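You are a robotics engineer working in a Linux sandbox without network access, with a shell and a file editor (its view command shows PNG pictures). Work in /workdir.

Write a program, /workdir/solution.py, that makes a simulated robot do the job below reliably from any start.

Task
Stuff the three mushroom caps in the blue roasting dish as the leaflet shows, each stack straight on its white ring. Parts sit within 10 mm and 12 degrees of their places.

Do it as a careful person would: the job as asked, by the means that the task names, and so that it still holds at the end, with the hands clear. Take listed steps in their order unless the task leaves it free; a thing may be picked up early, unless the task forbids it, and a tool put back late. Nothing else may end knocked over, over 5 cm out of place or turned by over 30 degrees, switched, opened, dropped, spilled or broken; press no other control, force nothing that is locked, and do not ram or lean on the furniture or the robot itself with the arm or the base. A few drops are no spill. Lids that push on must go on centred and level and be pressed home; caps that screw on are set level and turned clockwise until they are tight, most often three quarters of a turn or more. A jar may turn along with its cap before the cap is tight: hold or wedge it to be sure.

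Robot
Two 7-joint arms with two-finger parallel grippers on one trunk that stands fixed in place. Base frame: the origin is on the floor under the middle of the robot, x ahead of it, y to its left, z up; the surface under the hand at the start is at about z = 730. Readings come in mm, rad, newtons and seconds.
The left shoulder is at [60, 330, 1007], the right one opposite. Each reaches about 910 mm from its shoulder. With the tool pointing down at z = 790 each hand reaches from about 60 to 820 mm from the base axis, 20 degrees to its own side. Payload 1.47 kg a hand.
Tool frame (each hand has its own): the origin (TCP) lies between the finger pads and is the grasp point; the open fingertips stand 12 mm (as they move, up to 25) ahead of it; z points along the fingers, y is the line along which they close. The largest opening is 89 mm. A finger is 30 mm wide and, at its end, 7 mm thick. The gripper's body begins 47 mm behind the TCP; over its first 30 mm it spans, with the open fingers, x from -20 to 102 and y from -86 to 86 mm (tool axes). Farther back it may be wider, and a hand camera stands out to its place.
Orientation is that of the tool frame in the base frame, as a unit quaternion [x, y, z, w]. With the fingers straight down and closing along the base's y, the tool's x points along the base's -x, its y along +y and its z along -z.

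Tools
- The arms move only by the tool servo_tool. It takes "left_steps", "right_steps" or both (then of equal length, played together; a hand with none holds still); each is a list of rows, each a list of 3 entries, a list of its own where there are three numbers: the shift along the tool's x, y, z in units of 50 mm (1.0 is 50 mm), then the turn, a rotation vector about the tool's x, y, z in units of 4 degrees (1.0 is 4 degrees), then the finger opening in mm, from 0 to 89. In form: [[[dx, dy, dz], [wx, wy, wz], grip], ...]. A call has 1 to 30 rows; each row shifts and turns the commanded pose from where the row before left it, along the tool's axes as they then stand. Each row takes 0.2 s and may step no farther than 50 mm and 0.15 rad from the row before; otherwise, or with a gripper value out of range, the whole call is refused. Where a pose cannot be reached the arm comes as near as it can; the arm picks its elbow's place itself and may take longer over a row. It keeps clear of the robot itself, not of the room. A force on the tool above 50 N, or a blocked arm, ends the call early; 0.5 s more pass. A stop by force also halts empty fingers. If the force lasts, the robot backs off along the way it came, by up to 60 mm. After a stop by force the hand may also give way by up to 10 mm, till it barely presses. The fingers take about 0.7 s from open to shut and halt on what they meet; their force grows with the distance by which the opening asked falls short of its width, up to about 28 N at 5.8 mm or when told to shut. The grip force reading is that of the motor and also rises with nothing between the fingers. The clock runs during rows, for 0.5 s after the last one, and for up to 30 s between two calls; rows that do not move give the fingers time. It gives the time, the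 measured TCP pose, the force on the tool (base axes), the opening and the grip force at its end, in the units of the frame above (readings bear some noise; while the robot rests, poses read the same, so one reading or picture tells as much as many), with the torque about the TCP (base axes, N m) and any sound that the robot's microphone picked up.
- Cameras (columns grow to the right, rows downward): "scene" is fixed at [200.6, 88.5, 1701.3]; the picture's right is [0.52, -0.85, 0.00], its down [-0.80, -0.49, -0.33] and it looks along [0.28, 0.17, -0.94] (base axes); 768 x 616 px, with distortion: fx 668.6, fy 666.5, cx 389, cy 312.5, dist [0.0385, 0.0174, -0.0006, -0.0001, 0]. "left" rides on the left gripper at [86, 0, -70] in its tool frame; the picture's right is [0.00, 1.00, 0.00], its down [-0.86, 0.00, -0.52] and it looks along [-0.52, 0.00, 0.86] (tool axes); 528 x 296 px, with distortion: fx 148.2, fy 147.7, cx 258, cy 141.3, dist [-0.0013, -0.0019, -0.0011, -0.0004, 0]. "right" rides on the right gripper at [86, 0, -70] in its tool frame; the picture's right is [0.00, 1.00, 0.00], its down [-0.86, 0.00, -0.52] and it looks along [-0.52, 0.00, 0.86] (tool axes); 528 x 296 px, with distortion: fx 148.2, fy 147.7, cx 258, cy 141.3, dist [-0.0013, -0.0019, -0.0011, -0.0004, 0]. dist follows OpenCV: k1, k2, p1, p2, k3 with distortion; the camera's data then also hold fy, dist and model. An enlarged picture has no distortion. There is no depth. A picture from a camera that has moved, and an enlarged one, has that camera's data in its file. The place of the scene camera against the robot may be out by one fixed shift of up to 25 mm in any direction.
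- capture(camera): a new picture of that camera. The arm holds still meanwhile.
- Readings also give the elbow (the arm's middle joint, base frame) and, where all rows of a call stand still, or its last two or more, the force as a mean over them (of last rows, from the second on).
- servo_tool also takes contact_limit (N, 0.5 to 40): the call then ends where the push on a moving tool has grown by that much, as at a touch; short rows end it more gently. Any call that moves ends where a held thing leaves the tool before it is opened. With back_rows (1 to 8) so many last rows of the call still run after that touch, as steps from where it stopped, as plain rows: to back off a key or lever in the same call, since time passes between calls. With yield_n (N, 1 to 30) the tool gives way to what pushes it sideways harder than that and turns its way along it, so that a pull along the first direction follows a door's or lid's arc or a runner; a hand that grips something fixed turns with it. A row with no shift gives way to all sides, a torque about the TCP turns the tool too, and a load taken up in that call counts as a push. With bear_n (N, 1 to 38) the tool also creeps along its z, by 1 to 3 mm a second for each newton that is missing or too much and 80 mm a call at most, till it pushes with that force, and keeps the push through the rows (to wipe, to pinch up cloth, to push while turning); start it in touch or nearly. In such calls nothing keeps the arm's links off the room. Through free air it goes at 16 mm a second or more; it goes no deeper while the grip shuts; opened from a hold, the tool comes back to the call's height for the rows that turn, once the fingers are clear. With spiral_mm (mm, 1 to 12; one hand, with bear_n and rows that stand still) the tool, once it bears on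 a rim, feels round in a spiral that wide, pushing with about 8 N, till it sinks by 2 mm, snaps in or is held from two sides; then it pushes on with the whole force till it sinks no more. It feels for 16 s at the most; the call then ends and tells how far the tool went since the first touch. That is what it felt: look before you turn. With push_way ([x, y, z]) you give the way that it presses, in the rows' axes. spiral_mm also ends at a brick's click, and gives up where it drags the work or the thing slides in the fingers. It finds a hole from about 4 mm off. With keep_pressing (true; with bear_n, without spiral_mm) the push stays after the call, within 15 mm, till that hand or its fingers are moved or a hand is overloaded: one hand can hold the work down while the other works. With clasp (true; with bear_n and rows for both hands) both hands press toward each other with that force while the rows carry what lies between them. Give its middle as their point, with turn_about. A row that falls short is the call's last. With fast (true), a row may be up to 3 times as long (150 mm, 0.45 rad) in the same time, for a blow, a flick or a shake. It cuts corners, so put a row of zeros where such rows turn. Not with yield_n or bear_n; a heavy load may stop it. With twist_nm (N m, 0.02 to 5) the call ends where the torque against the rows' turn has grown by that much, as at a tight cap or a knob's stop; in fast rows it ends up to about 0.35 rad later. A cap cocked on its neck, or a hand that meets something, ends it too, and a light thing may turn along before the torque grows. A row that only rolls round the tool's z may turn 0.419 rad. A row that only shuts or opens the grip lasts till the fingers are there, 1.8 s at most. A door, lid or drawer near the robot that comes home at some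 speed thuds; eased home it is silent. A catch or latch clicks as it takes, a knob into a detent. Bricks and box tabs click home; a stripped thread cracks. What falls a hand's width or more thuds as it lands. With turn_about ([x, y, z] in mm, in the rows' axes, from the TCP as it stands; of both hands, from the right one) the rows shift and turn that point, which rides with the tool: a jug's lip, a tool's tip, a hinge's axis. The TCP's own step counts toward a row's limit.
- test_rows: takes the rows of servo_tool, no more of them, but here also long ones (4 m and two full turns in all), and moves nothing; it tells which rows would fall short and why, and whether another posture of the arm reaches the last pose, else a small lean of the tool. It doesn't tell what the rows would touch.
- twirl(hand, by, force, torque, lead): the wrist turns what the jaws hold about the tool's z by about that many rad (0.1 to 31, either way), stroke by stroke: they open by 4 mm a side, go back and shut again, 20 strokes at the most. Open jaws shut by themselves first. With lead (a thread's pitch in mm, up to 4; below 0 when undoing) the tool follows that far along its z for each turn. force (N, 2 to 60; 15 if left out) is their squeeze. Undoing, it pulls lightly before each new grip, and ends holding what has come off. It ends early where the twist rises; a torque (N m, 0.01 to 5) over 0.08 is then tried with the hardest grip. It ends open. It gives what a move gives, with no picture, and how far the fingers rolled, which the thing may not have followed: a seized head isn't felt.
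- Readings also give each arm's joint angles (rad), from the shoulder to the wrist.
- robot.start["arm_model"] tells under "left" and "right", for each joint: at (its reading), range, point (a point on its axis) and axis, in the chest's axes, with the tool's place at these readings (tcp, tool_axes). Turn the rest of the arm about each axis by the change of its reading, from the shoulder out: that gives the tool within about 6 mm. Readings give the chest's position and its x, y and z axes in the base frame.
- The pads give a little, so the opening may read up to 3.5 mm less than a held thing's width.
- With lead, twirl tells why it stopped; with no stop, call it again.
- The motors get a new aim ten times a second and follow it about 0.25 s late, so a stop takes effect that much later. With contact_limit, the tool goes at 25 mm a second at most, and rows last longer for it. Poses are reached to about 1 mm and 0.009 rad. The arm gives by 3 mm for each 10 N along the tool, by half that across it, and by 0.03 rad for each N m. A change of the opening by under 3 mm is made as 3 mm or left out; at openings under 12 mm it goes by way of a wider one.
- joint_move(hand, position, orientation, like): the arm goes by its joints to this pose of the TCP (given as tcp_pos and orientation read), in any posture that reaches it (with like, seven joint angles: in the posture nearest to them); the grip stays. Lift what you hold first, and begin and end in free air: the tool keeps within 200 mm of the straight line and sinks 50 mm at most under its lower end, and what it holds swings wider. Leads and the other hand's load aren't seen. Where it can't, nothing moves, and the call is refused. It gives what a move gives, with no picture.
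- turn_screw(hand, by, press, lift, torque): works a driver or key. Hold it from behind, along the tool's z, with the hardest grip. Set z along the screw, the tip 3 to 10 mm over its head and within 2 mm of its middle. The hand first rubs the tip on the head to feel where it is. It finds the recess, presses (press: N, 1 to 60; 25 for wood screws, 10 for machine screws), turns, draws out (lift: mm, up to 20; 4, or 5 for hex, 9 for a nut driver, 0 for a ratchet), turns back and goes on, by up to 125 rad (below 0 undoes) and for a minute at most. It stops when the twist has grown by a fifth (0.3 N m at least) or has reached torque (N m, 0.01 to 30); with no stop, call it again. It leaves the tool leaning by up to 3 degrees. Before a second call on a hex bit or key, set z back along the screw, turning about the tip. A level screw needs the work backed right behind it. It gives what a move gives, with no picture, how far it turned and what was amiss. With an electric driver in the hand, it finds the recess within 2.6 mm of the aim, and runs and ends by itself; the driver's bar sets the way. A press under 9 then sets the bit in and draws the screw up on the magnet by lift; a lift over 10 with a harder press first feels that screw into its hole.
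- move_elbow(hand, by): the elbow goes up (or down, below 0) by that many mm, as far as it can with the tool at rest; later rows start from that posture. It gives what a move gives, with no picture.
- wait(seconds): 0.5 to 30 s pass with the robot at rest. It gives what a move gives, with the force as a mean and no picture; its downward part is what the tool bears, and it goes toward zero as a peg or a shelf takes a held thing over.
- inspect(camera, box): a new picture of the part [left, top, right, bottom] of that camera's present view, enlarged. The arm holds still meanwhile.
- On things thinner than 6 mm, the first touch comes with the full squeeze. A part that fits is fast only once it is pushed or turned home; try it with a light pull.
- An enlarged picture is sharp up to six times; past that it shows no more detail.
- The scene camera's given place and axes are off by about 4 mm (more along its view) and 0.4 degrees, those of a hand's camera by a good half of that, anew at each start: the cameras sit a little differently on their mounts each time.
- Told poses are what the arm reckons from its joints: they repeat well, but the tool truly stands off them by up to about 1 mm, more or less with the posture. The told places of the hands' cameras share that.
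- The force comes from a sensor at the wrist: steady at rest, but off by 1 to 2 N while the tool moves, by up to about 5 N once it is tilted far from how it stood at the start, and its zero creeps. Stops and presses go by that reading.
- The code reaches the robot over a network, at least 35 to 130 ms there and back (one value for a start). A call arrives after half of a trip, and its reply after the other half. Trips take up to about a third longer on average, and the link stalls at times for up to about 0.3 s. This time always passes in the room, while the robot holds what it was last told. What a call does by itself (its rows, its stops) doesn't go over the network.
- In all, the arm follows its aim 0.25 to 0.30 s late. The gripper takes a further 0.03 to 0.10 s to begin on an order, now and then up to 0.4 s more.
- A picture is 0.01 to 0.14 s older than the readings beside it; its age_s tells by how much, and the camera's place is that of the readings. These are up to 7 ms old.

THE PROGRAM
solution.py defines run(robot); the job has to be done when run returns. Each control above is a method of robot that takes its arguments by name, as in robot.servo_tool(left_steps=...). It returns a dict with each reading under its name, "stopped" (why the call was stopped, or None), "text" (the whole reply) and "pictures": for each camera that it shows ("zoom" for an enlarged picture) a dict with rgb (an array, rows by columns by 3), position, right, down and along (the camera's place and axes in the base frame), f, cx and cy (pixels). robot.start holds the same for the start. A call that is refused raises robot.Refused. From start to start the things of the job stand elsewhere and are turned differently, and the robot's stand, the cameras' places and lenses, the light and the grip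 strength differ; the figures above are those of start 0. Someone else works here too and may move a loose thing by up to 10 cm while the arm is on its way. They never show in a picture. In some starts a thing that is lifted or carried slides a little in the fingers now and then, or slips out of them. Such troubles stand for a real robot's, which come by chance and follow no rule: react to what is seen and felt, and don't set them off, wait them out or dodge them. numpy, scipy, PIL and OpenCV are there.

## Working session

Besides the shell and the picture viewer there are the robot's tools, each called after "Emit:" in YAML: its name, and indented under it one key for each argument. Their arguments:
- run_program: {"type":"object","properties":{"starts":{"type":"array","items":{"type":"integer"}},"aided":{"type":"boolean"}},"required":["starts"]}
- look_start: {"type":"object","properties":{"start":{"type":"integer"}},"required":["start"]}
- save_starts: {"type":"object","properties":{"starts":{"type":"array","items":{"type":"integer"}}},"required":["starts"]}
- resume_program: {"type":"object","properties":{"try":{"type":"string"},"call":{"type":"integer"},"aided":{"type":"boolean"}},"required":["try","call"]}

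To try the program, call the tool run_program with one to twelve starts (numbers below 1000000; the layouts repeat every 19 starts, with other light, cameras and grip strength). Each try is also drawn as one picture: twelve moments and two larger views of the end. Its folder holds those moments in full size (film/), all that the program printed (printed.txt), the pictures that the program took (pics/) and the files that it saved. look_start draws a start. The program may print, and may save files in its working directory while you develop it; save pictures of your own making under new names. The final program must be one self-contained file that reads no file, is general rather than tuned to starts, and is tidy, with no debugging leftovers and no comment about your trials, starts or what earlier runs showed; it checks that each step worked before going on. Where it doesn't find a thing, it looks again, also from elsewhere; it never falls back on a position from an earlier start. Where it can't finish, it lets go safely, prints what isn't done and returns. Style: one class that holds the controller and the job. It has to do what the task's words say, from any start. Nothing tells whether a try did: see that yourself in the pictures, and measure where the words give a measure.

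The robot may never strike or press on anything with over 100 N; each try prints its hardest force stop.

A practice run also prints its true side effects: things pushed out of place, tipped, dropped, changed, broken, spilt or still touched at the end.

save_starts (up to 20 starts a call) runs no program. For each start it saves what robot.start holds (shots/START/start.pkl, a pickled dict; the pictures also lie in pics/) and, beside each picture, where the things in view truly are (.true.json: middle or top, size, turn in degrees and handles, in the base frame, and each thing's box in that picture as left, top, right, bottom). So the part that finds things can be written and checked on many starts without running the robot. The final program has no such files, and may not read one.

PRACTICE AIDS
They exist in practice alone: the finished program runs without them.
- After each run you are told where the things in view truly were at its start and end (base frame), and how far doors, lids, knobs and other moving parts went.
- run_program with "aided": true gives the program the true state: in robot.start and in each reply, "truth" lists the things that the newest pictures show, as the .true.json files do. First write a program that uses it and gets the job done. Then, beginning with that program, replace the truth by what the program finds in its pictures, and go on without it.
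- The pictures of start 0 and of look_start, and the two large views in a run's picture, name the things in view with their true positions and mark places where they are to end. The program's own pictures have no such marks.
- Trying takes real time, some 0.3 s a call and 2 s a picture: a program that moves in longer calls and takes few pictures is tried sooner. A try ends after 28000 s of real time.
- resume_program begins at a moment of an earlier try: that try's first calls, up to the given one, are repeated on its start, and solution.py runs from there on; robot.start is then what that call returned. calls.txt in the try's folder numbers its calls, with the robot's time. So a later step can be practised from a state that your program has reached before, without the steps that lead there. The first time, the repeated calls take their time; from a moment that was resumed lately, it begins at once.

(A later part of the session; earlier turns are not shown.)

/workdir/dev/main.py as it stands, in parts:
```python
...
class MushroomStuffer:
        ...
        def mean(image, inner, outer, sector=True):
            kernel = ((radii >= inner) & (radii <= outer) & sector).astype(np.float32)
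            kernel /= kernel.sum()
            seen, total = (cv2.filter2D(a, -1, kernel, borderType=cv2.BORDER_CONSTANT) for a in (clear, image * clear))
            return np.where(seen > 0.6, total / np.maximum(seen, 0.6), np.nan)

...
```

Emit:
run_program:
  starts: [304,305,306,307,308,309]
  aided: true

```text
start 304: the program ran to its end; ended at 200 s after 148 calls; force stops 0; side effects: none; picture: runs/038_start304/film.png
truly, at the start (base frame, mm): roasting dish middle [638.0, 213.0, 741.0], turned -93.0 degrees; mushroom cap middle [485.0, 366.0, 745.0], turned 91.0 degrees; lamb patty middle [464.0, -47.0, 747.0], turned 89.0 degrees; tomato slice middle [404.0, 467.0, 736.0], turned -14.0 degrees; goat cheese round middle [324.0, 52.0, 746.0], turned -164.0 degrees; mushroom cap middle [479.0, 202.0, 745.0], turned 126.0 degrees; lamb patty middle [547.0, -80.0, 747.0], turned 8.0 degrees; tomato slice middle [326.0, 220.0, 745.0], turned 149.0 degrees; goat cheese round middle [332.0, -21.0, 748.0], turned -51.0 degrees; mushroom cap middle [469.0, 58.0, 745.0], turned -175.0 degrees; lamb patty middle [645.0, -40.0, 747.0], turned -46.0 degrees; tomato slice middle [367.0, 134.0, 746.0], turned 140.0 degrees; goat cheese round middle [399.0, -100.0, 748.0], turned 163.0 degrees; lamb skewer middle [594.0, 487.0, 829.0], turned 90.0 degrees; lamb skewer middle [658.0, 488.0, 829.0], turned 137.0 degrees; patty board middle [547.0, -48.0, 734.0], turned -91.0 degrees
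truly, at the end (base frame, mm): roasting dish middle [638.0, 213.0, 741.0], turned -93.0 degrees; mushroom cap middle [485.0, 366.0, 745.0], turned 91.0 degrees; lamb patty middle [464.0, -48.0, 747.0], turned 89.0 degrees; tomato slice middle [404.0, 467.0, 736.0], turned -14.0 degrees; goat cheese round middle [324.0, 52.0, 746.0], turned -164.0 degrees; mushroom cap middle [479.0, 202.0, 745.0], turned 126.0 degrees; lamb patty middle [547.0, -80.0, 747.0], turned 8.0 degrees; tomato slice middle [326.0, 220.0, 745.0], turned 149.0 degrees; goat cheese round middle [332.0, -21.0, 748.0], turned -51.0 degrees; mushroom cap middle [469.0, 58.0, 745.0], turned -175.0 degrees; lamb patty middle [645.0, -40.0, 747.0], turned -46.0 degrees; tomato slice middle [367.0, 134.0, 746.0], turned 140.0 degrees; goat cheese round middle [399.0, -100.0, 748.0], turned 163.0 degrees; mixing wheel middle [392.0, -375.0, 754.0], turned 90.0 degrees; lamb skewer middle [589.0, 551.0, 829.0], turned -176.0 degrees; lamb skewer middle [591.0, 614.0, 829.0], turned -82.0 degrees
54 1.0s 55.1/1.3 55.1/1.3 55.1/1.8 55.1/2.0 55.1/1.0 ^ 54.7/1.6 54.7/1.7 54.7/1.8 54.7/2.1 54.7/1.8 [[57.0, 57.0, 19.0]]
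54 1.0s 54.7/2.8 54.7/2.1 54.7/2.6 54.7/2.5 54.7/1.9 ^ 54.7/2.8 54.7/2.2 54.7/2.6 54.7/2.2 54.7/2.3 [[57.0, 57.0, 19.0]]
54 1.2s 54.4/3.0 54.4/3.0 54.4/2.9 54.4/3.0 54.4/2.4 ^ 54.0/2.5 54.0/2.8 54.0/2.6 54.0/2.5 54.0/2.8 [[57.0, 57.0, 19.0]]

start 305: the program ran to its end; ended at 209 s after 148 calls; force stops 0; side effects: none; picture: runs/038_start305/film.png
truly, at the start (base frame, mm): roasting dish middle [695.0, 112.0, 741.0], turned -93.0 degrees; mushroom cap middle [544.0, 244.0, 745.0], turned 97.0 degrees; lamb patty middle [493.0, -162.0, 747.0], turned -76.0 degrees; tomato slice middle [417.0, 200.0, 746.0], turned 90.0 degrees; goat cheese round middle [383.0, -17.0, 748.0], turned 108.0 degrees; mushroom cap middle [543.0, 103.0, 745.0], turned 161.0 degrees; lamb patty middle [606.0, -156.0, 747.0], turned 164.0 degrees; tomato slice middle [385.0, 68.0, 746.0], turned 63.0 degrees; goat cheese round middle [373.0, -106.0, 746.0], turned -119.0 degrees; mushroom cap middle [520.0, -39.0, 745.0], turned -170.0 degrees; lamb patty middle [708.0, -188.0, 747.0], turned 39.0 degrees; tomato slice middle [506.0, 368.0, 736.0], turned 176.0 degrees; goat cheese round middle [364.0, -177.0, 743.0], turned -76.0 degrees; topping board middle [417.0, 15.0, 735.0], turned -90.0 degrees; patty board middle [606.0, -156.0, 734.0], turned -86.0 degrees; shaker lid middle [527.0, -382.0, 766.0], turned 90.0 degrees
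truly, at the end (base frame, mm): roasting dish middle [695.0, 112.0, 741.0], turned -93.0 degrees; mushroom cap middle [544.0, 244.0, 745.0], turned 97.0 degrees; lamb patty middle [494.0, -162.0, 747.0], turned -76.0 degrees; tomato slice middle [417.0, 200.0, 746.0], turned 90.0 degrees; goat cheese round middle [383.0, -17.0, 748.0], turned 108.0 degrees; mushroom cap middle [543.0, 103.0, 745.0], turned 161.0 degrees; lamb patty middle [606.0, -157.0, 747.0], turned 164.0 degrees; tomato slice middle [385.0, 68.0, 746.0], turned 63.0 degrees; goat cheese round middle [373.0, -106.0, 746.0], turned -119.0 degrees; mushroom cap middle [520.0, -39.0, 745.0], turned -170.0 degrees; lamb patty middle [708.0, -188.0, 747.0], turned 39.0 degrees; tomato slice middle [506.0, 368.0, 736.0], turned 176.0 degrees; goat cheese round middle [364.0, -177.0, 743.0], turned -76.0 degrees; mixing wheel middle [442.0, -475.0, 754.0], turned 90.0 degrees; spout cap middle [442.0, -390.0, 748.0], turned 90.0 degrees; drying board middle [487.0, -430.0, 739.0], turned -90.0 degrees
53 1.1s 54.8/2.8 54.8/3.0 54.8/3.1 54.8/3.4 54.8/3.2 ^ 54.8/3.0 54.8/3.2 54.8/2.7 54.8/3.2 54.8/2.6 [[57.0, 57.0, 19.0]]
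53 1.1s 54.4/2.4 54.4/3.1 54.4/2.7 54.4/3.2 54.4/3.3 ^ 54.4/2.6 54.4/2.6 54.4/2.8 54.4/2.1 54.4/2.6 [[57.0, 57.0, 19.0]]
53 1.1s 54.8/3.1 54.8/3.0 54.8/3.3 54.8/2.5 54.8/3.0 ^ 54.4/3.3 54.4/2.9 54.4/2.8 54.4/3.2 54.4/2.5 [[57.0, 57.0, 19.0]]

start 306: the program ran to its end; ended at 224 s after 154 calls; force stops 0; side effects: none; picture: runs/038_start306/film.png
truly, at the start (base frame, mm): roasting dish middle [579.0, 31.0, 741.0], turned -88.0 degrees; mushroom cap middle [420.0, 105.0, 745.0], turned 90.0 degrees; lamb patty middle [414.0, -299.0, 745.0], turned 27.0 degrees; tomato slice middle [324.0, 208.0, 736.0], turned 90.0 degrees; goat cheese round middle [317.0, -145.0, 748.0], turned 90.0 degrees; mushroom cap middle [420.0, -17.0, 745.0], turned 140.0 degrees; lamb patty middle [529.0, -281.0, 747.0], turned -142.0 degrees; tomato slice middle [287.0, 120.0, 746.0], turned -73.0 degrees; goat cheese round middle [317.0, -211.0, 748.0], turned 90.0 degrees; mushroom cap middle [420.0, -139.0, 745.0], turned -170.0 degrees; lamb patty middle [705.0, -274.0, 739.0], turned -156.0 degrees; tomato slice middle [317.0, -66.0, 746.0], turned 140.0 degrees; goat cheese round middle [317.0, -277.0, 748.0], turned 90.0 degrees; lamb skewer middle [544.0, 287.0, 829.0], turned 90.0 degrees; lamb skewer middle [608.0, 288.0, 829.0], turned 137.0 degrees; lamb skewer middle [539.0, 351.0, 829.0], turned -176.0 degrees
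truly, at the end (base frame, mm): roasting dish middle [579.0, 31.0, 741.0], turned -88.0 degrees; mushroom cap middle [420.0, 105.0, 745.0], turned 90.0 degrees; lamb patty middle [414.0, -299.0, 745.0], turned 26.0 degrees; tomato slice middle [324.0, 208.0, 736.0], turned 90.0 degrees; goat cheese round middle [317.0, -145.0, 748.0], turned 90.0 degrees; mushroom cap middle [420.0, -17.0, 745.0], turned 140.0 degrees; lamb patty middle [529.0, -280.0, 747.0], turned -142.0 degrees; tomato slice middle [287.0, 120.0, 746.0], turned -73.0 degrees; goat cheese round middle [317.0, -211.0, 748.0], turned 90.0 degrees; mushroom cap middle [420.0, -139.0, 745.0], turned -170.0 degrees; lamb patty middle [706.0, -273.0, 739.0], turned -157.0 degrees; tomato slice middle [317.0, -66.0, 746.0], turned 140.0 degrees; goat cheese round middle [317.0, -277.0, 748.0], turned 90.0 degrees; mixing wheel middle [342.0, -575.0, 754.0], turned 90.0 degrees; spout cap middle [342.0, -490.0, 748.0], turned 90.0 degrees; drying board middle [387.0, -530.0, 739.0], turned -90.0 degrees
52 1.3s 53.5/4.2 53.5/3.7 53.5/3.3 53.5/3.5 53.5/3.5 ^ 53.5/3.2 53.5/3.3 53.5/3.8 53.5/3.2 53.5/3.4 [[57.0, 57.0, 19.0]]
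52 1.0s 53.5/3.1 53.5/3.0 53.5/3.7 53.5/3.4 53.5/3.8 ^ 53.5/3.6 53.5/3.1 53.5/3.3 53.5/3.4 53.5/3.3 [[57.0, 57.0, 19.0]]
52 1.0s 54.0/3.1 54.0/3.4 54.0/3.9 54.0/3.8 54.0/4.0 ^ 53.5/3.8 53.5/3.1 53.5/3.0 53.5/2.9 53.5/3.6 [[57.0, 57.0, 19.0]]

start 307: the program ran to its end; ended at 194 s after 147 calls; force stops 0; side effects: none; picture: runs/038_start307/film.png
truly, at the start (base frame, mm): roasting dish middle [581.0, 154.0, 741.0], turned -93.0 degrees; mushroom cap middle [420.0, 255.0, 745.0], turned 90.0 degrees; lamb patty middle [417.0, -93.0, 747.0], turned 90.0 degrees; tomato slice middle [296.0, 312.0, 741.0], turned 60.0 degrees; goat cheese round middle [413.0, -158.0, 738.0], turned -93.0 degrees; mushroom cap middle [420.0, 133.0, 745.0], turned 140.0 degrees; lamb patty middle [501.0, -138.0, 747.0], turned -1.0 degrees; tomato slice middle [303.0, 188.0, 746.0], turned 95.0 degrees; goat cheese round middle [317.0, -61.0, 748.0], turned 90.0 degrees; mushroom cap middle [420.0, 11.0, 745.0], turned -170.0 degrees; lamb patty middle [602.0, -134.0, 747.0], turned -177.0 degrees; tomato slice middle [295.0, 99.0, 746.0], turned -180.0 degrees; goat cheese round middle [270.0, -157.0, 745.0], turned -164.0 degrees; patty board middle [500.0, -93.0, 734.0], turned -90.0 degrees; shaker lid middle [427.0, -332.0, 766.0], turned 90.0 degrees; topping board middle [317.0, 65.0, 735.0], turned -90.0 degrees
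truly, at the end (base frame, mm): roasting dish middle [581.0, 154.0, 741.0], turned -93.0 degrees; mushroom cap middle [420.0, 255.0, 745.0], turned 90.0 degrees; lamb patty middle [416.0, -92.0, 747.0], turned 90.0 degrees; tomato slice middle [296.0, 312.0, 741.0], turned 60.0 degrees; goat cheese round middle [413.0, -158.0, 738.0], turned -93.0 degrees; mushroom cap middle [420.0, 133.0, 745.0], turned 140.0 degrees; lamb patty middle [501.0, -140.0, 747.0], turned -1.0 degrees; tomato slice middle [303.0, 188.0, 746.0], turned 95.0 degrees; goat cheese round middle [317.0, -61.0, 748.0], turned 90.0 degrees; mushroom cap middle [420.0, 11.0, 745.0], turned -170.0 degrees; lamb patty middle [602.0, -135.0, 747.0], turned -178.0 degrees; tomato slice middle [295.0, 99.0, 746.0], turned -180.0 degrees; goat cheese round middle [270.0, -157.0, 745.0], turned -164.0 degrees; mixing wheel middle [342.0, -425.0, 754.0], turned 90.0 degrees; lamb skewer middle [541.0, 563.0, 829.0], turned -82.0 degrees; lamb skewer middle [539.0, 501.0, 829.0], turned -176.0 degrees
50 1.5s 52.8/7.4 52.8/7.5 52.8/7.7 52.8/8.0 52.8/7.6 ^ 52.8/7.3 52.8/7.3 52.8/6.9 52.8/7.3 52.8/7.2 [[57.0, 57.0, 19.0]]
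50 1.6s 53.6/7.7 53.6/7.9 53.6/7.5 53.6/8.4 53.6/7.9 ^ 53.3/7.8 53.3/7.6 53.3/7.5 53.3/7.6 53.3/6.6 [[57.0, 57.0, 19.0]]
50 1.5s 52.8/7.2 52.8/7.3 52.8/7.1 52.8/6.9 52.8/7.5 ^ 52.8/7.0 52.8/7.8 52.8/7.7 52.8/6.6 52.8/7.3 [[57.0, 57.0, 19.0]]

start 308: the program ran to its end; ended at 206 s after 148 calls; force stops 0; side effects: stuff patty0 broken; stuff patty1 broken; stuff patty2 broken; picture: runs/038_start308/film.png
truly, at the start (base frame, mm): roasting dish middle [691.0, 136.0, 741.0], turned -90.0 degrees; mushroom cap middle [559.0, 310.0, 745.0], turned 96.0 degrees; lamb patty middle [510.0, -149.0, 745.0], turned 172.0 degrees; tomato slice middle [417.0, 250.0, 746.0], turned 90.0 degrees; goat cheese round middle [417.0, 5.0, 748.0], turned 90.0 degrees; mushroom cap middle [533.0, 144.0, 745.0], turned 147.0 degrees; lamb patty middle [600.0, -93.0, 747.0], turned 160.0 degrees; tomato slice middle [453.0, 382.0, 736.0], turned 170.0 degrees; goat cheese round middle [417.0, -61.0, 748.0], turned 90.0 degrees; mushroom cap middle [543.0, 14.0, 745.0], turned 177.0 degrees; lamb patty middle [765.0, -121.0, 739.0], turned 168.0 degrees; tomato slice middle [417.0, 84.0, 746.0], turned 140.0 degrees; goat cheese round middle [388.0, -143.0, 748.0], turned 70.0 degrees; lamb skewer middle [644.0, 437.0, 829.0], turned 90.0 degrees; lamb skewer middle [639.0, 501.0, 829.0], turned -176.0 degrees; lamb skewer middle [708.0, 438.0, 829.0], turned 137.0 degrees
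truly, at the end (base frame, mm): roasting dish middle [691.0, 136.0, 741.0], turned -90.0 degrees; mushroom cap middle [559.0, 310.0, 745.0], turned 96.0 degrees; lamb patty middle [510.0, -149.0, 745.0], turned 172.0 degrees; tomato slice middle [417.0, 250.0, 746.0], turned 90.0 degrees; goat cheese round middle [417.0, 5.0, 748.0], turned 90.0 degrees; mushroom cap middle [533.0, 144.0, 745.0], turned 147.0 degrees; lamb patty middle [600.0, -93.0, 747.0], turned 160.0 degrees; tomato slice middle [453.0, 382.0, 736.0], turned 170.0 degrees; goat cheese round middle [417.0, -61.0, 748.0], turned 90.0 degrees; mushroom cap middle [543.0, 14.0, 745.0], turned 177.0 degrees; lamb patty middle [765.0, -122.0, 739.0], turned 168.0 degrees; tomato slice middle [417.0, 84.0, 746.0], turned 140.0 degrees; goat cheese round middle [388.0, -143.0, 748.0], turned 70.0 degrees; mixing wheel middle [442.0, -425.0, 754.0], turned 90.0 degrees; spout cap middle [442.0, -340.0, 748.0], turned 90.0 degrees; sealing ring middle [527.0, -425.0, 750.0], turned 90.0 degrees
46 1.6s 48.6/9.8 48.6/9.2 48.6/9.8 48.6/9.6 48.6/9.4 ^ 48.3/9.3 48.3/8.5 48.3/8.5 48.3/8.5 48.3/8.6 [[57.0, 57.0, 19.0]]
46 1.6s 48.3/8.7 48.3/8.8 48.3/8.1 48.3/8.9 48.3/8.4 ^ 48.3/8.6 48.3/7.9 48.3/8.2 48.3/8.7 48.3/7.8 [[57.0, 57.0, 19.0]]
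46 1.0s 50.5/10.1 48.6/7.9 48.6/8.0 48.6/7.8 48.6/7.7 ^ 48.6/8.1 48.6/7.5 48.6/7.6 48.6/7.8 48.6/7.4 [[57.0, 57.0, 19.0]]

start 309: the program ran to its end; ended at 220 s after 156 calls; force stops 0; side effects: stuff patty0 broken; stuff patty1 broken; stuff patty2 broken; picture: runs/038_start309/film.png
truly, at the start (base frame, mm): roasting dish middle [533.0, 56.0, 741.0], turned -95.0 degrees; mushroom cap middle [383.0, 203.0, 745.0], turned 79.0 degrees; lamb patty middle [393.0, -198.0, 747.0], turned 88.0 degrees; tomato slice middle [270.0, 182.0, 746.0], turned 30.0 degrees; goat cheese round middle [267.0, -95.0, 748.0], turned 90.0 degrees; mushroom cap middle [371.0, 62.0, 745.0], turned 153.0 degrees; lamb patty middle [476.0, -201.0, 747.0], turned 158.0 degrees; tomato slice middle [224.0, 92.0, 744.0], turned 175.0 degrees; goat cheese round middle [252.0, -160.0, 748.0], turned 8.0 degrees; mushroom cap middle [370.0, -89.0, 745.0], turned -170.0 degrees; lamb patty middle [559.0, -203.0, 747.0], turned -132.0 degrees; tomato slice middle [267.0, -16.0, 746.0], turned 140.0 degrees; goat cheese round middle [267.0, -227.0, 748.0], turned 90.0 degrees; lamb skewer middle [558.0, 337.0, 829.0], turned 137.0 degrees; lamb skewer middle [494.0, 337.0, 829.0], turned 90.0 degrees; lamb skewer middle [555.0, 399.0, 829.0], turned -129.0 degrees
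truly, at the end (base frame, mm): roasting dish middle [533.0, 56.0, 741.0], turned -95.0 degrees; mushroom cap middle [383.0, 203.0, 745.0], turned 79.0 degrees; lamb patty middle [394.0, -199.0, 747.0], turned 88.0 degrees; tomato slice middle [270.0, 182.0, 746.0], turned 30.0 degrees; goat cheese round middle [267.0, -95.0, 748.0], turned 90.0 degrees; mushroom cap middle [371.0, 62.0, 745.0], turned 153.0 degrees; lamb patty middle [477.0, -202.0, 747.0], turned 157.0 degrees; tomato slice middle [224.0, 92.0, 744.0], turned 175.0 degrees; goat cheese round middle [252.0, -160.0, 748.0], turned 8.0 degrees; mushroom cap middle [370.0, -89.0, 745.0], turned -170.0 degrees; lamb patty middle [560.0, -205.0, 747.0], turned -132.0 degrees; tomato slice middle [267.0, -16.0, 746.0], turned 140.0 degrees; goat cheese round middle [267.0, -227.0, 748.0], turned 90.0 degrees; mixing wheel middle [292.0, -525.0, 754.0], turned 90.0 degrees; sealing ring middle [377.0, -525.0, 750.0], turned 90.0 degrees; spout cap middle [292.0, -440.0, 748.0], turned 90.0 degrees
35 1.1s 44.0/21.8 41.6/16.6 41.6/16.5 41.6/17.3 41.6/16.9 ^ 41.6/16.7 41.6/15.9 41.2/15.5 41.2/15.3 41.2/16.0 [[57.0, 57.0, 19.0]]
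35 1.1s 43.2/21.9 40.4/13.5 40.4/13.0 40.4/13.0 40.4/12.9 ^ 40.0/11.8 40.0/12.4 40.0/12.2 40.0/12.0 40.0/12.1 [[57.0, 57.0, 19.0]]
35 1.1s 44.4/22.8 41.6/15.4 41.6/15.4 41.2/15.4 41.2/14.9 ^ 41.2/14.6 41.2/14.7 41.2/14.1 41.2/13.9 41.2/14.1 [[57.0, 57.0, 19.0]]
```

```bash
cd /workdir; cp dev/main.py solution.py; python3 - <<'E'
import glob,re,collections
import numpy as np
ev=collections.defaultdict(list)
for f in sorted(glob.glob('runs/0[23]*/moves.txt')):
    if '038_' in f: continue
    prev=None; L=[l for l in open(f) if l[0].isdigit()]
    for i,l in enumerate(L):
        m=re.search(r' w (\d+) (\S+) (\S+) elb',l)
        if not m: continue
        a,w,g=int(m[1]),float(m[2]),float(m[3]); t=float(l.split()[1])
        if prev and 'servo_tool' in l and (prev[0],a) in [(70,k) for k in (55,54,53,52)]+[(64,k) for k in (48,47,46,45)]:
            nxt=[re.search(r' w (\d+) (\S+) (\S+) elb',x) for x in L[i+1:i+5]]
            ev[a].append((w-a,g,t-prev[1],np.mean([float(x[3]) for x in nxt[1:]]),f.split('/')[1],l.split()[0]))
        prev=(a,t)
for a in sorted(ev,reverse=True):
    v=ev[a]; A=np.array([x[:4] for x in v])
    print(a,len(v),'width-asked',np.quantile(A[:,0],[0,.01,.05,.5]).round(1),'force',np.quantile(A[:,1],[.5,.95,.99,1]).round(1),'time',np.quantile(A[:,2],[0,.5,.9,1]).round(1))
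    odd=[x for x in v if x[0]<-1 or x[1]>4]
    print('   odd',[(round(x[0],1),x[1],round(x[2],1),round(float(x[3]),1)) for x in odd])
    if a==55:
        for lo,hi in((0,1.05),(1.05,1.15),(1.15,1.25),(1.25,1.45),(1.45,9)):
            m=(A[:,2]>=lo)&(A[:,2]<hi); print('   time',lo,hi,m.sum(),np.quantile(A[m,3],[.1,.5,.9]).round(2) if m.any() else '')
E
```

```text
55 245 width-asked [-3.8 -0.8  0.1  0.6] force [ 1.4  2.2 10.  20.5] time [0.9 1.  1.4 2.2]
   odd [(-2.2, 19.7, 1.0, 0.8), (-3.8, 15.4, 1.2, 0.4), (-0.9, 20.5, 1.0, 1.2)]
   time 0 1.05 139 [0.89 1.3  1.77]
   time 1.05 1.15 67 [0.9  1.23 1.73]
   time 1.15 1.25 8 [0.8  1.13 1.51]
   time 1.25 1.45 9 [0.97 1.23 1.95]
   time 1.45 9 22 [0.81 1.37 1.73]
54 31 width-asked [-0.4 -0.3 -0.1  0.7] force [1.5 2.8 2.9 2.9] time [0.9 1.1 1.1 1.9]
   odd []
53 8 width-asked [-0.6 -0.6 -0.4  0.2] force [ 0.2 13.3 18.1 19.3] time [1.  1.1 1.7 1.9]
   odd [(-0.6, 19.3, 1.2, 0.1)]
52 4 width-asked [-2.4 -2.4 -2.2 -0.4] force [ 9.5 19.3 19.4 19.4] time [1.1 1.1 1.1 1.1]
   odd [(-0.8, 18.7, 1.1, 0.4), (-2.4, 19.4, 1.1, 0.7)]
48 243 width-asked [-2.7 -1.4 -0.1  0.7] force [ 1.7  2.7 12.8 20.4] time [0.9 1.  1.7 2.3]
   odd [(-1.6, 20.4, 1.0, 1.5), (-1.2, 3.3, 1.1, 2.6), (2.2, 5.4, 2.3, 1.5), (-1.2, 3.6, 0.9, 2.5), (-1.6, 18.1, 1.1, 0.8), (-2.7, 18.9, 1.2, 1.8)]
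47 7 width-asked [0.2 0.2 0.2 0.7] force [2.1 3.  3.1 3.1] time [1.  1.  1.3 1.7]
   odd []
```

```bash
cd /workdir; cp dev/main.py solution.py; md5sum solution.py runs/037_start304/solution.py
```

```text
0f01976a1307d32346470586c3ad2aa8  solution.py
0f01976a1307d32346470586c3ad2aa8  runs/037_start304/solution.py
```

Emit:
run_program:
  starts: [314,315,316,317,318,319,320,321,322,323]

```text
start 314: the program ran to its end; ended at 783 s after 685 calls; force stops 0; side effects: none; picture: runs/039_start314/film.png
truly, at the start (base frame, mm): roasting dish middle [664.0, 72.0, 741.0], turned -91.0 degrees; mushroom cap middle [533.0, 185.0, 745.0], turned 91.0 degrees; lamb patty middle [530.0, -242.0, 746.0], turned -152.0 degrees; tomato slice middle [415.0, 132.0, 746.0], turned 158.0 degrees; goat cheese round middle [407.0, -98.0, 748.0], turned 88.0 degrees; mushroom cap middle [527.0, 40.0, 745.0], turned 178.0 degrees; lamb patty middle [634.0, -231.0, 747.0], turned -131.0 degrees; tomato slice middle [389.0, 236.0, 736.0], turned -32.0 degrees; goat cheese round middle [405.0, -164.0, 748.0], turned 88.0 degrees; mushroom cap middle [520.0, -89.0, 745.0], turned -170.0 degrees; lamb patty middle [832.0, -154.0, 739.0], turned 33.0 degrees; tomato slice middle [379.0, 8.0, 746.0], turned 3.0 degrees; goat cheese round middle [403.0, -230.0, 748.0], turned 88.0 degrees; topping board middle [409.0, -38.0, 735.0], turned -92.0 degrees; lamb skewer middle [644.0, 337.0, 829.0], turned 90.0 degrees; lamb skewer middle [639.0, 401.0, 829.0], turned -176.0 degrees
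truly, at the end (base frame, mm): roasting dish middle [664.0, 72.0, 741.0], turned -91.0 degrees; mushroom cap middle [664.0, 180.0, 750.0], turned -140.0 degrees; lamb patty middle [663.0, -31.0, 758.0], turned 117.0 degrees; tomato slice middle [665.0, 182.0, 774.0], turned 178.0 degrees; goat cheese round middle [665.0, 180.0, 788.0], turned 118.0 degrees; mushroom cap middle [664.0, 71.0, 750.0], turned -134.0 degrees; lamb patty middle [664.0, 71.0, 758.0], turned -132.0 degrees; tomato slice middle [662.0, 71.0, 774.0], turned -12.0 degrees; goat cheese round middle [663.0, 72.0, 788.0], turned 48.0 degrees; mushroom cap middle [663.0, -31.0, 750.0], turned 87.0 degrees; lamb patty middle [663.0, 181.0, 758.0], turned 73.0 degrees; tomato slice middle [662.0, -31.0, 774.0], turned -87.0 degrees; goat cheese round middle [663.0, -32.0, 788.0], turned 39.0 degrees; mixing wheel middle [442.0, -525.0, 754.0], turned 90.0 degrees; spout cap middle [442.0, -440.0, 748.0], turned 90.0 degrees; drying board middle [487.0, -480.0, 739.0], turned -90.0 degrees

start 315: the program ran to its end; ended at 755 s after 669 calls; force stops 0; side effects: none; picture: runs/039_start315/film.png
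truly, at the start (base frame, mm): roasting dish middle [686.0, 57.0, 741.0], turned -87.0 degrees; mushroom cap middle [541.0, 177.0, 745.0], turned 84.0 degrees; lamb patty middle [687.0, -217.0, 747.0], turned -180.0 degrees; tomato slice middle [477.0, 297.0, 736.0], turned 105.0 degrees; goat cheese round middle [381.0, -94.0, 748.0], turned 30.0 degrees; mushroom cap middle [524.0, 35.0, 745.0], turned 136.0 degrees; lamb patty middle [600.0, -193.0, 747.0], turned 160.0 degrees; tomato slice middle [388.0, 80.0, 746.0], turned 14.0 degrees; goat cheese round middle [495.0, -215.0, 746.0], turned 129.0 degrees; mushroom cap middle [520.0, -89.0, 745.0], turned -170.0 degrees; lamb patty middle [826.0, -171.0, 739.0], turned -49.0 degrees; tomato slice middle [417.0, -16.0, 746.0], turned 140.0 degrees; goat cheese round middle [433.0, -266.0, 746.0], turned -7.0 degrees; patty board middle [600.0, -193.0, 734.0], turned -90.0 degrees; shaker lid middle [527.0, -432.0, 766.0], turned 90.0 degrees; spout cap middle [442.0, -440.0, 748.0], turned 90.0 degrees
truly, at the end (base frame, mm): roasting dish middle [686.0, 57.0, 741.0], turned -87.0 degrees; mushroom cap middle [683.0, 166.0, 751.0], turned 55.0 degrees; lamb patty middle [693.0, -50.0, 758.0], turned 161.0 degrees; tomato slice middle [680.0, 164.0, 774.0], turned 54.0 degrees; goat cheese round middle [680.0, 163.0, 788.0], turned 118.0 degrees; mushroom cap middle [688.0, 59.0, 751.0], turned 45.0 degrees; lamb patty middle [682.0, 165.0, 759.0], turned -153.0 degrees; tomato slice middle [686.0, 57.0, 774.0], turned -9.0 degrees; goat cheese round middle [691.0, -49.0, 788.0], turned 129.0 degrees; mushroom cap middle [693.0, -49.0, 750.0], turned 130.0 degrees; lamb patty middle [688.0, 60.0,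 759.0], turned -60.0 degrees; tomato slice middle [690.0, -49.0, 774.0], turned 50.0 degrees; goat cheese round middle [686.0, 58.0, 788.0], turned -78.0 degrees; mixing wheel middle [442.0, -525.0, 754.0], turned 90.0 degrees; spout cap middle [442.0, -440.0, 748.0], turned 90.0 degrees; drying board middle [487.0, -480.0, 739.0], turned -90.0 degrees

start 316: the program ran to its end; ended at 799 s after 751 calls; force stops 0; side effects: none; picture: runs/039_start316/film.png
truly, at the start (base frame, mm): roasting dish middle [575.0, 124.0, 741.0], turned -91.0 degrees; mushroom cap middle [431.0, 223.0, 745.0], turned 77.0 degrees; lamb patty middle [413.0, -200.0, 745.0], turned -12.0 degrees; tomato slice middle [301.0, 221.0, 746.0], turned 39.0 degrees; goat cheese round middle [317.0, -45.0, 748.0], turned 90.0 degrees; mushroom cap middle [420.0, 83.0, 745.0], turned 140.0 degrees; lamb patty middle [515.0, -144.0, 747.0], turned -102.0 degrees; tomato slice middle [277.0, 120.0, 746.0], turned 102.0 degrees; goat cheese round middle [317.0, -111.0, 748.0], turned 90.0 degrees; mushroom cap middle [440.0, -39.0, 745.0], turned -176.0 degrees; lamb patty middle [607.0, -197.0, 745.0], turned -63.0 degrees; tomato slice middle [317.0, 34.0, 746.0], turned 140.0 degrees; goat cheese round middle [340.0, -204.0, 748.0], turned -163.0 degrees; patty board middle [500.0, -143.0, 734.0], turned -90.0 degrees; lamb skewer middle [544.0, 387.0, 829.0], turned 90.0 degrees; shaker lid middle [427.0, -382.0, 766.0], turned 90.0 degrees
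truly, at the end (base frame, mm): roasting dish middle [575.0, 124.0, 741.0], turned -91.0 degrees; mushroom cap middle [576.0, 16.0, 750.0], turned 47.0 degrees; lamb patty middle [577.0, 122.0, 759.0], turned -101.0 degrees; tomato slice middle [576.0, 232.0, 774.0], turned 20.0 degrees; goat cheese round middle [578.0, 232.0, 788.0], turned 121.0 degrees; mushroom cap middle [575.0, 231.0, 750.0], turned -180.0 degrees; lamb patty middle [574.0, 232.0, 758.0], turned -64.0 degrees; tomato slice middle [574.0, 124.0, 774.0], turned 80.0 degrees; goat cheese round middle [575.0, 123.0, 788.0], turned 180.0 degrees; mushroom cap middle [577.0, 121.0, 751.0], turned -137.0 degrees; lamb patty middle [575.0, 15.0, 758.0], turned -154.0 degrees; tomato slice middle [574.0, 17.0, 774.0], turned -160.0 degrees; goat cheese round middle [573.0, 19.0, 788.0], turned 177.0 degrees; mixing wheel middle [342.0, -475.0, 754.0], turned 90.0 degrees; sealing ring middle [427.0, -475.0, 750.0], turned 90.0 degrees; spout cap middle [342.0, -390.0, 748.0], turned 90.0 degrees

start 317: the program ran to its end; ended at 993 s after 859 calls; force stops 0; side effects: none; picture: runs/039_start317/film.png
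truly, at the start (base frame, mm): roasting dish middle [634.0, 51.0, 741.0], turned -95.0 degrees; mushroom cap middle [477.0, 194.0, 745.0], turned 83.0 degrees; lamb patty middle [467.0, -193.0, 747.0], turned 90.0 degrees; tomato slice middle [361.0, 195.0, 745.0], turned 58.0 degrees; goat cheese round middle [318.0, -104.0, 744.0], turned 74.0 degrees; mushroom cap middle [470.0, 33.0, 745.0], turned 140.0 degrees; lamb patty middle [607.0, -186.0, 747.0], turned 63.0 degrees; tomato slice middle [344.0, 108.0, 746.0], turned -166.0 degrees; goat cheese round middle [391.0, -214.0, 748.0], turned 20.0 degrees; mushroom cap middle [470.0, -89.0, 745.0], turned -170.0 degrees; lamb patty middle [786.0, -218.0, 739.0], turned -76.0 degrees; tomato slice middle [341.0, 19.0, 746.0], turned 103.0 degrees; goat cheese round middle [319.0, -240.0, 744.0], turned -148.0 degrees; lamb skewer middle [594.0, 337.0, 829.0], turned 90.0 degrees; patty board middle [550.0, -193.0, 734.0], turned -90.0 degrees; shaker lid middle [477.0, -432.0, 766.0], turned 90.0 degrees
truly, at the end (base frame, mm): roasting dish middle [634.0, 51.0, 741.0], turned -95.0 degrees; mushroom cap middle [636.0, 51.0, 750.0], turned 150.0 degrees; lamb patty middle [646.0, 154.0, 759.0], turned 131.0 degrees; tomato slice middle [644.0, 155.0, 774.0], turned 142.0 degrees; goat cheese round middle [643.0, 155.0, 788.0], turned 63.0 degrees; mushroom cap middle [645.0, 154.0, 751.0], turned -69.0 degrees; lamb patty middle [636.0, 49.0, 758.0], turned -27.0 degrees; tomato slice middle [636.0, 49.0, 774.0], turned -156.0 degrees; goat cheese round middle [625.0, -53.0, 788.0], turned -11.0 degrees; mushroom cap middle [625.0, -53.0, 750.0], turned 109.0 degrees; lamb patty middle [626.0, -54.0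, 758.0], turned -27.0 degrees; tomato slice middle [628.0, -52.0, 774.0], turned -16.0 degrees; goat cheese round middle [636.0, 50.0, 788.0], turned 159.0 degrees; mixing wheel middle [392.0, -525.0, 754.0], turned 90.0 degrees; spout cap middle [392.0, -440.0, 748.0], turned 90.0 degrees; drying board middle [437.0, -480.0, 739.0], turned -90.0 degrees

start 318: the program ran to its end; ended at 814 s after 761 calls; force stops 0; side effects: none; picture: runs/039_start318/film.png
truly, at the start (base frame, mm): roasting dish middle [694.0, 62.0, 741.0], turned -91.0 degrees; mushroom cap middle [507.0, 271.0, 745.0], turned 76.0 degrees; lamb patty middle [503.0, -253.0, 747.0], turned 93.0 degrees; tomato slice middle [386.0, 257.0, 736.0], turned -65.0 degrees; goat cheese round middle [417.0, -95.0, 748.0], turned 90.0 degrees; mushroom cap middle [543.0, 51.0, 745.0], turned 146.0 degrees; lamb patty middle [609.0, -207.0, 747.0], turned 160.0 degrees; tomato slice middle [417.0, 67.0, 746.0], turned 115.0 degrees; goat cheese round middle [417.0, -161.0, 748.0], turned 90.0 degrees; mushroom cap middle [519.0, -97.0, 745.0], turned -176.0 degrees; lamb patty middle [790.0, -184.0, 739.0], turned 126.0 degrees; tomato slice middle [417.0, -16.0, 746.0], turned 140.0 degrees; goat cheese round middle [417.0, -227.0, 748.0], turned 90.0 degrees; lamb skewer middle [644.0, 337.0, 829.0], turned 90.0 degrees; lamb skewer middle [639.0, 401.0, 829.0], turned -176.0 degrees; lamb skewer middle [708.0, 338.0, 829.0], turned 137.0 degrees
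truly, at the end (base frame, mm): roasting dish middle [694.0, 62.0, 741.0], turned -91.0 degrees; mushroom cap middle [699.0, 169.0, 751.0], turned 36.0 degrees; lamb patty middle [700.0, 168.0, 759.0], turned 43.0 degrees; tomato slice middle [697.0, 168.0, 774.0], turned -45.0 degrees; goat cheese round middle [698.0, 168.0, 788.0], turned 140.0 degrees; mushroom cap middle [696.0, 63.0, 750.0], turned 94.0 degrees; lamb patty middle [693.0, -44.0, 758.0], turned 140.0 degrees; tomato slice middle [695.0, 64.0, 774.0], turned 115.0 degrees; goat cheese round middle [694.0, 63.0, 788.0], turned 97.0 degrees; mushroom cap middle [693.0, -43.0, 750.0], turned 127.0 degrees; lamb patty middle [694.0, 64.0, 758.0], turned 126.0 degrees; tomato slice middle [692.0, -44.0, 774.0], turned 50.0 degrees; goat cheese round middle [691.0, -44.0, 788.0], turned 41.0 degrees; mixing wheel middle [442.0, -525.0, 754.0], turned 90.0 degrees; spout cap middle [442.0, -440.0, 748.0], turned 90.0 degrees; drying board middle [487.0, -480.0, 739.0], turned -90.0 degrees

start 319: the program ran to its end; ended at 1297 s after 1141 calls; force stops 0; side effects: none; picture: runs/039_start319/film.png
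truly, at the start (base frame, mm): roasting dish middle [623.0, 77.0, 741.0], turned -90.0 degrees; mushroom cap middle [477.0, 180.0, 745.0], turned 84.0 degrees; lamb patty middle [437.0, -251.0, 744.0], turned 23.0 degrees; tomato slice middle [337.0, 167.0, 746.0], turned -70.0 degrees; goat cheese round middle [367.0, -95.0, 748.0], turned 90.0 degrees; mushroom cap middle [470.0, 33.0, 745.0], turned 140.0 degrees; lamb patty middle [533.0, -195.0, 747.0], turned -152.0 degrees; tomato slice middle [367.0, 67.0, 746.0], turned 115.0 degrees; goat cheese round middle [348.0, -156.0, 748.0], turned 76.0 degrees; mushroom cap middle [483.0, -85.0, 745.0], turned -176.0 degrees; lamb patty middle [651.0, -216.0, 747.0], turned -71.0 degrees; tomato slice middle [320.0, -27.0, 743.0], turned -29.0 degrees; goat cheese round middle [318.0, -236.0, 744.0], turned -12.0 degrees; topping board middle [367.0, -35.0, 735.0], turned -90.0 degrees; lamb skewer middle [594.0, 337.0, 829.0], turned 90.0 degrees; lamb skewer middle [658.0, 338.0, 829.0], turned 137.0 degrees
truly, at the end (base frame, mm): roasting dish middle [623.0, 77.0, 741.0], turned -90.0 degrees; mushroom cap middle [623.0, 186.0, 751.0], turned -165.0 degrees; lamb patty middle [625.0, -26.0, 758.0], turned -116.0 degrees; tomato slice middle [624.0, 76.0, 774.0], turned -9.0 degrees; goat cheese round middle [624.0, 183.0, 788.0], turned 131.0 degrees; mushroom cap middle [625.0, 79.0, 751.0], turned -172.0 degrees; lamb patty middle [623.0, 185.0, 759.0], turned -122.0 degrees; tomato slice middle [625.0, -29.0, 774.0], turned 147.0 degrees; goat cheese round middle [623.0, -29.0, 788.0], turned 27.0 degrees; mushroom cap middle [626.0, -29.0, 750.0], turned 126.0 degrees; lamb patty middle [625.0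, 79.0, 759.0], turned -62.0 degrees; tomato slice middle [625.0, 185.0, 774.0], turned 103.0 degrees; goat cheese round middle [624.0, 76.0, 788.0], turned -12.0 degrees; mixing wheel middle [392.0, -525.0, 754.0], turned 90.0 degrees; spout cap middle [392.0, -440.0, 748.0], turned 90.0 degrees; drying board middle [437.0, -480.0, 739.0], turned -90.0 degrees

start 320: the program ran to its end; ended at 716 s after 672 calls; force stops 0; side effects: none; picture: runs/039_start320/film.png
truly, at the start (base frame, mm): roasting dish middle [583.0, 59.0, 741.0], turned -88.0 degrees; mushroom cap middle [437.0, 202.0, 745.0], turned 93.0 degrees; lamb patty middle [417.0, -193.0, 747.0], turned 90.0 degrees; tomato slice middle [316.0, 272.0, 736.0], turned 172.0 degrees; goat cheese round middle [293.0, 146.0, 748.0], turned 134.0 degrees; mushroom cap middle [421.0, 71.0, 745.0], turned 150.0 degrees; lamb patty middle [528.0, -170.0, 747.0], turned -67.0 degrees; tomato slice middle [317.0, 67.0, 746.0], turned 115.0 degrees; goat cheese round middle [307.0, -168.0, 748.0], turned 1.0 degrees; mushroom cap middle [420.0, -89.0, 745.0], turned -170.0 degrees; lamb patty middle [624.0, -186.0, 747.0], turned 40.0 degrees; tomato slice middle [317.0, -16.0, 746.0], turned 140.0 degrees; goat cheese round middle [317.0, -227.0, 748.0], turned 90.0 degrees; lamb skewer middle [544.0, 337.0, 829.0], turned 90.0 degrees; lamb skewer middle [608.0, 338.0, 829.0], turned 137.0 degrees; lamb skewer middle [539.0, 401.0, 829.0], turned -176.0 degrees
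truly, at the end (base frame, mm): roasting dish middle [583.0, 59.0, 741.0], turned -88.0 degrees; mushroom cap middle [581.0, 163.0, 750.0], turned 103.0 degrees; lamb patty middle [583.0, 58.0, 758.0], turned 120.0 degrees; tomato slice middle [578.0, 161.0, 774.0], turned -169.0 degrees; goat cheese round middle [578.0, 161.0, 788.0], turned 174.0 degrees; mushroom cap middle [585.0, 58.0, 750.0], turned -151.0 degrees; lamb patty middle [579.0, 160.0, 758.0], turned 24.0 degrees; tomato slice middle [581.0, 57.0, 774.0], turned 174.0 degrees; goat cheese round middle [586.0, -48.0, 788.0], turned -69.0 degrees; mushroom cap middle [588.0, -48.0, 750.0], turned 50.0 degrees; lamb patty middle [588.0, -48.0, 758.0], turned -100.0 degrees; tomato slice middle [588.0, -48.0, 774.0], turned -120.0 degrees; goat cheese round middle [581.0, 57.0, 788.0], turned 70.0 degrees; mixing wheel middle [342.0, -525.0, 754.0], turned 90.0 degrees; spout cap middle [342.0, -440.0, 748.0], turned 90.0 degrees; sealing ring middle [427.0, -525.0, 750.0], turned 90.0 degrees

start 321: the program ran to its end; ended at 701 s after 675 calls; force stops 0; side effects: none; picture: runs/039_start321/film.png
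truly, at the start (base frame, mm): roasting dish middle [523.0, 178.0, 741.0], turned -94.0 degrees; mushroom cap middle [370.0, 255.0, 745.0], turned 90.0 degrees; lamb patty middle [337.0, -124.0, 747.0], turned 155.0 degrees; tomato slice middle [304.0, 409.0, 736.0], turned 164.0 degrees; goat cheese round middle [267.0, 5.0, 748.0], turned 90.0 degrees; mushroom cap middle [370.0, 133.0, 745.0], turned 140.0 degrees; lamb patty middle [489.0, -125.0, 747.0], turned 104.0 degrees; tomato slice middle [222.0, 168.0, 744.0], turned 4.0 degrees; goat cheese round middle [267.0, -61.0, 748.0], turned 90.0 degrees; mushroom cap middle [370.0, 11.0, 745.0], turned -170.0 degrees; lamb patty middle [579.0, -105.0, 747.0], turned 151.0 degrees; tomato slice middle [267.0, 84.0, 746.0], turned 140.0 degrees; goat cheese round middle [267.0, -127.0, 748.0], turned 90.0 degrees; lamb skewer middle [494.0, 437.0, 829.0], turned 90.0 degrees; lamb skewer middle [558.0, 437.0, 829.0], turned 137.0 degrees; lamb skewer middle [489.0, 501.0, 829.0], turned -176.0 degrees
truly, at the end (base frame, mm): roasting dish middle [523.0, 178.0, 741.0], turned -94.0 degrees; mushroom cap middle [523.0, 178.0, 750.0], turned 128.0 degrees; lamb patty middle [533.0, 284.0, 758.0], turned -35.0 degrees; tomato slice middle [532.0, 286.0, 774.0], turned 84.0 degrees; goat cheese round middle [532.0, 284.0, 788.0], turned 91.0 degrees; mushroom cap middle [532.0, 284.0, 750.0], turned 139.0 degrees; lamb patty middle [515.0, 70.0, 758.0], turned 34.0 degrees; tomato slice middle [514.0, 71.0, 774.0], turned 5.0 degrees; goat cheese round middle [514.0, 71.0, 788.0], turned 171.0 degrees; mushroom cap middle [515.0, 69.0, 750.0], turned -119.0 degrees; lamb patty middle [522.0, 178.0, 758.0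], turned 143.0 degrees; tomato slice middle [522.0, 177.0, 774.0], turned -180.0 degrees; goat cheese round middle [521.0, 176.0, 788.0], turned 170.0 degrees; lamb skewer middle [491.0, 563.0, 829.0], turned -82.0 degrees; mixing wheel middle [292.0, -425.0, 754.0], turned 90.0 degrees; lamb skewer middle [489.0, 501.0, 829.0], turned -176.0 degrees

start 322: the program ran to its end; ended at 747 s after 661 calls; force stops 0; side effects: none; picture: runs/039_start322/film.png
truly, at the start (base frame, mm): roasting dish middle [700.0, 120.0, 741.0], turned -92.0 degrees; mushroom cap middle [548.0, 218.0, 745.0], turned 99.0 degrees; lamb patty middle [517.0, -143.0, 747.0], turned 90.0 degrees; tomato slice middle [486.0, 357.0, 736.0], turned 23.0 degrees; goat cheese round middle [439.0, -145.0, 748.0], turned -67.0 degrees; mushroom cap middle [520.0, 83.0, 745.0], turned 140.0 degrees; lamb patty middle [593.0, -195.0, 745.0], turned -97.0 degrees; tomato slice middle [388.0, 162.0, 746.0], turned -75.0 degrees; goat cheese round middle [415.0, -87.0, 748.0], turned 90.0 degrees; mushroom cap middle [520.0, -39.0, 745.0], turned -170.0 degrees; lamb patty middle [674.0, -116.0, 747.0], turned 85.0 degrees; tomato slice middle [414.0, 58.0, 746.0], turned 140.0 degrees; goat cheese round middle [379.0, -161.0, 748.0], turned 87.0 degrees; topping board middle [414.0, 39.0, 735.0], turned -90.0 degrees; lamb skewer middle [644.0, 387.0, 829.0], turned 90.0 degrees; lamb skewer middle [639.0, 451.0, 829.0], turned -176.0 degrees
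truly, at the end (base frame, mm): roasting dish middle [700.0, 120.0, 741.0], turned -92.0 degrees; mushroom cap middle [700.0, 13.0, 751.0], turned 122.0 degrees; lamb patty middle [703.0, 226.0, 758.0], turned -150.0 degrees; tomato slice middle [703.0, 120.0, 774.0], turned 83.0 degrees; goat cheese round middle [704.0, 229.0, 788.0], turned -37.0 degrees; mushroom cap middle [703.0, 225.0, 750.0], turned 118.0 degrees; lamb patty middle [701.0, 13.0, 759.0], turned 173.0 degrees; tomato slice middle [703.0, 227.0, 774.0], turned -75.0 degrees; goat cheese round middle [700.0, 122.0, 788.0], turned -180.0 degrees; mushroom cap middle [703.0, 120.0, 751.0], turned -79.0 degrees; lamb patty middle [703.0, 121.0, 758.0], turned 125.0 degrees; tomato slice middle [700.0, 14.0, 774.0], turned 141.0 degrees; goat cheese round middle [698.0, 14.0, 788.0], turned 107.0 degrees; mixing wheel middle [442.0, -475.0, 754.0], turned 90.0 degrees; spout cap middle [442.0, -390.0, 748.0], turned 90.0 degrees; drying board middle [487.0, -430.0, 739.0], turned -90.0 degrees

start 323: the program ran to its end; ended at 698 s after 659 calls; force stops 0; side effects: none; picture: runs/039_start323/film.png
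truly, at the start (base frame, mm): roasting dish middle [638.0, 213.0, 741.0], turned -93.0 degrees; mushroom cap middle [485.0, 366.0, 745.0], turned 91.0 degrees; lamb patty middle [464.0, -47.0, 747.0], turned 89.0 degrees; tomato slice middle [404.0, 467.0, 736.0], turned -14.0 degrees; goat cheese round middle [324.0, 52.0, 746.0], turned -164.0 degrees; mushroom cap middle [479.0, 202.0, 745.0], turned 126.0 degrees; lamb patty middle [547.0, -80.0, 747.0], turned 8.0 degrees; tomato slice middle [326.0, 220.0, 745.0], turned 149.0 degrees; goat cheese round middle [332.0, -21.0, 748.0], turned -51.0 degrees; mushroom cap middle [469.0, 58.0, 745.0], turned -175.0 degrees; lamb patty middle [645.0, -40.0, 747.0], turned -46.0 degrees; tomato slice middle [367.0, 134.0, 746.0], turned 140.0 degrees; goat cheese round middle [399.0, -100.0, 748.0], turned 163.0 degrees; patty board middle [547.0, -48.0, 734.0], turned -91.0 degrees; lamb skewer middle [594.0, 487.0, 829.0], turned 90.0 degrees; shaker lid middle [477.0, -282.0, 766.0], turned 90.0 degrees
truly, at the end (base frame, mm): roasting dish middle [638.0, 213.0, 741.0], turned -93.0 degrees; mushroom cap middle [645.0, 321.0, 750.0], turned 50.0 degrees; lamb patty middle [644.0, 320.0, 758.0], turned -170.0 degrees; tomato slice middle [643.0, 319.0, 774.0], turned -14.0 degrees; goat cheese round middle [637.0, 214.0, 788.0], turned -167.0 degrees; mushroom cap middle [635.0, 105.0, 751.0], turned -163.0 degrees; lamb patty middle [636.0, 105.0, 759.0], turned 98.0 degrees; tomato slice middle [640.0, 216.0, 774.0], turned 101.0 degrees; goat cheese round middle [633.0, 105.0, 788.0], turned 28.0 degrees; mushroom cap middle [639.0, 214.0, 750.0], turned -97.0 degrees; lamb patty middle [639.0, 214.0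, 758.0], turned 44.0 degrees; tomato slice middle [635.0, 106.0, 774.0], turned 160.0 degrees; goat cheese round middle [642.0, 319.0, 788.0], turned -107.0 degrees; mixing wheel middle [392.0, -375.0, 754.0], turned 90.0 degrees; lamb skewer middle [589.0, 551.0, 829.0], turned -176.0 degrees; lamb skewer middle [591.0, 614.0, 829.0], turned -82.0 degrees
```

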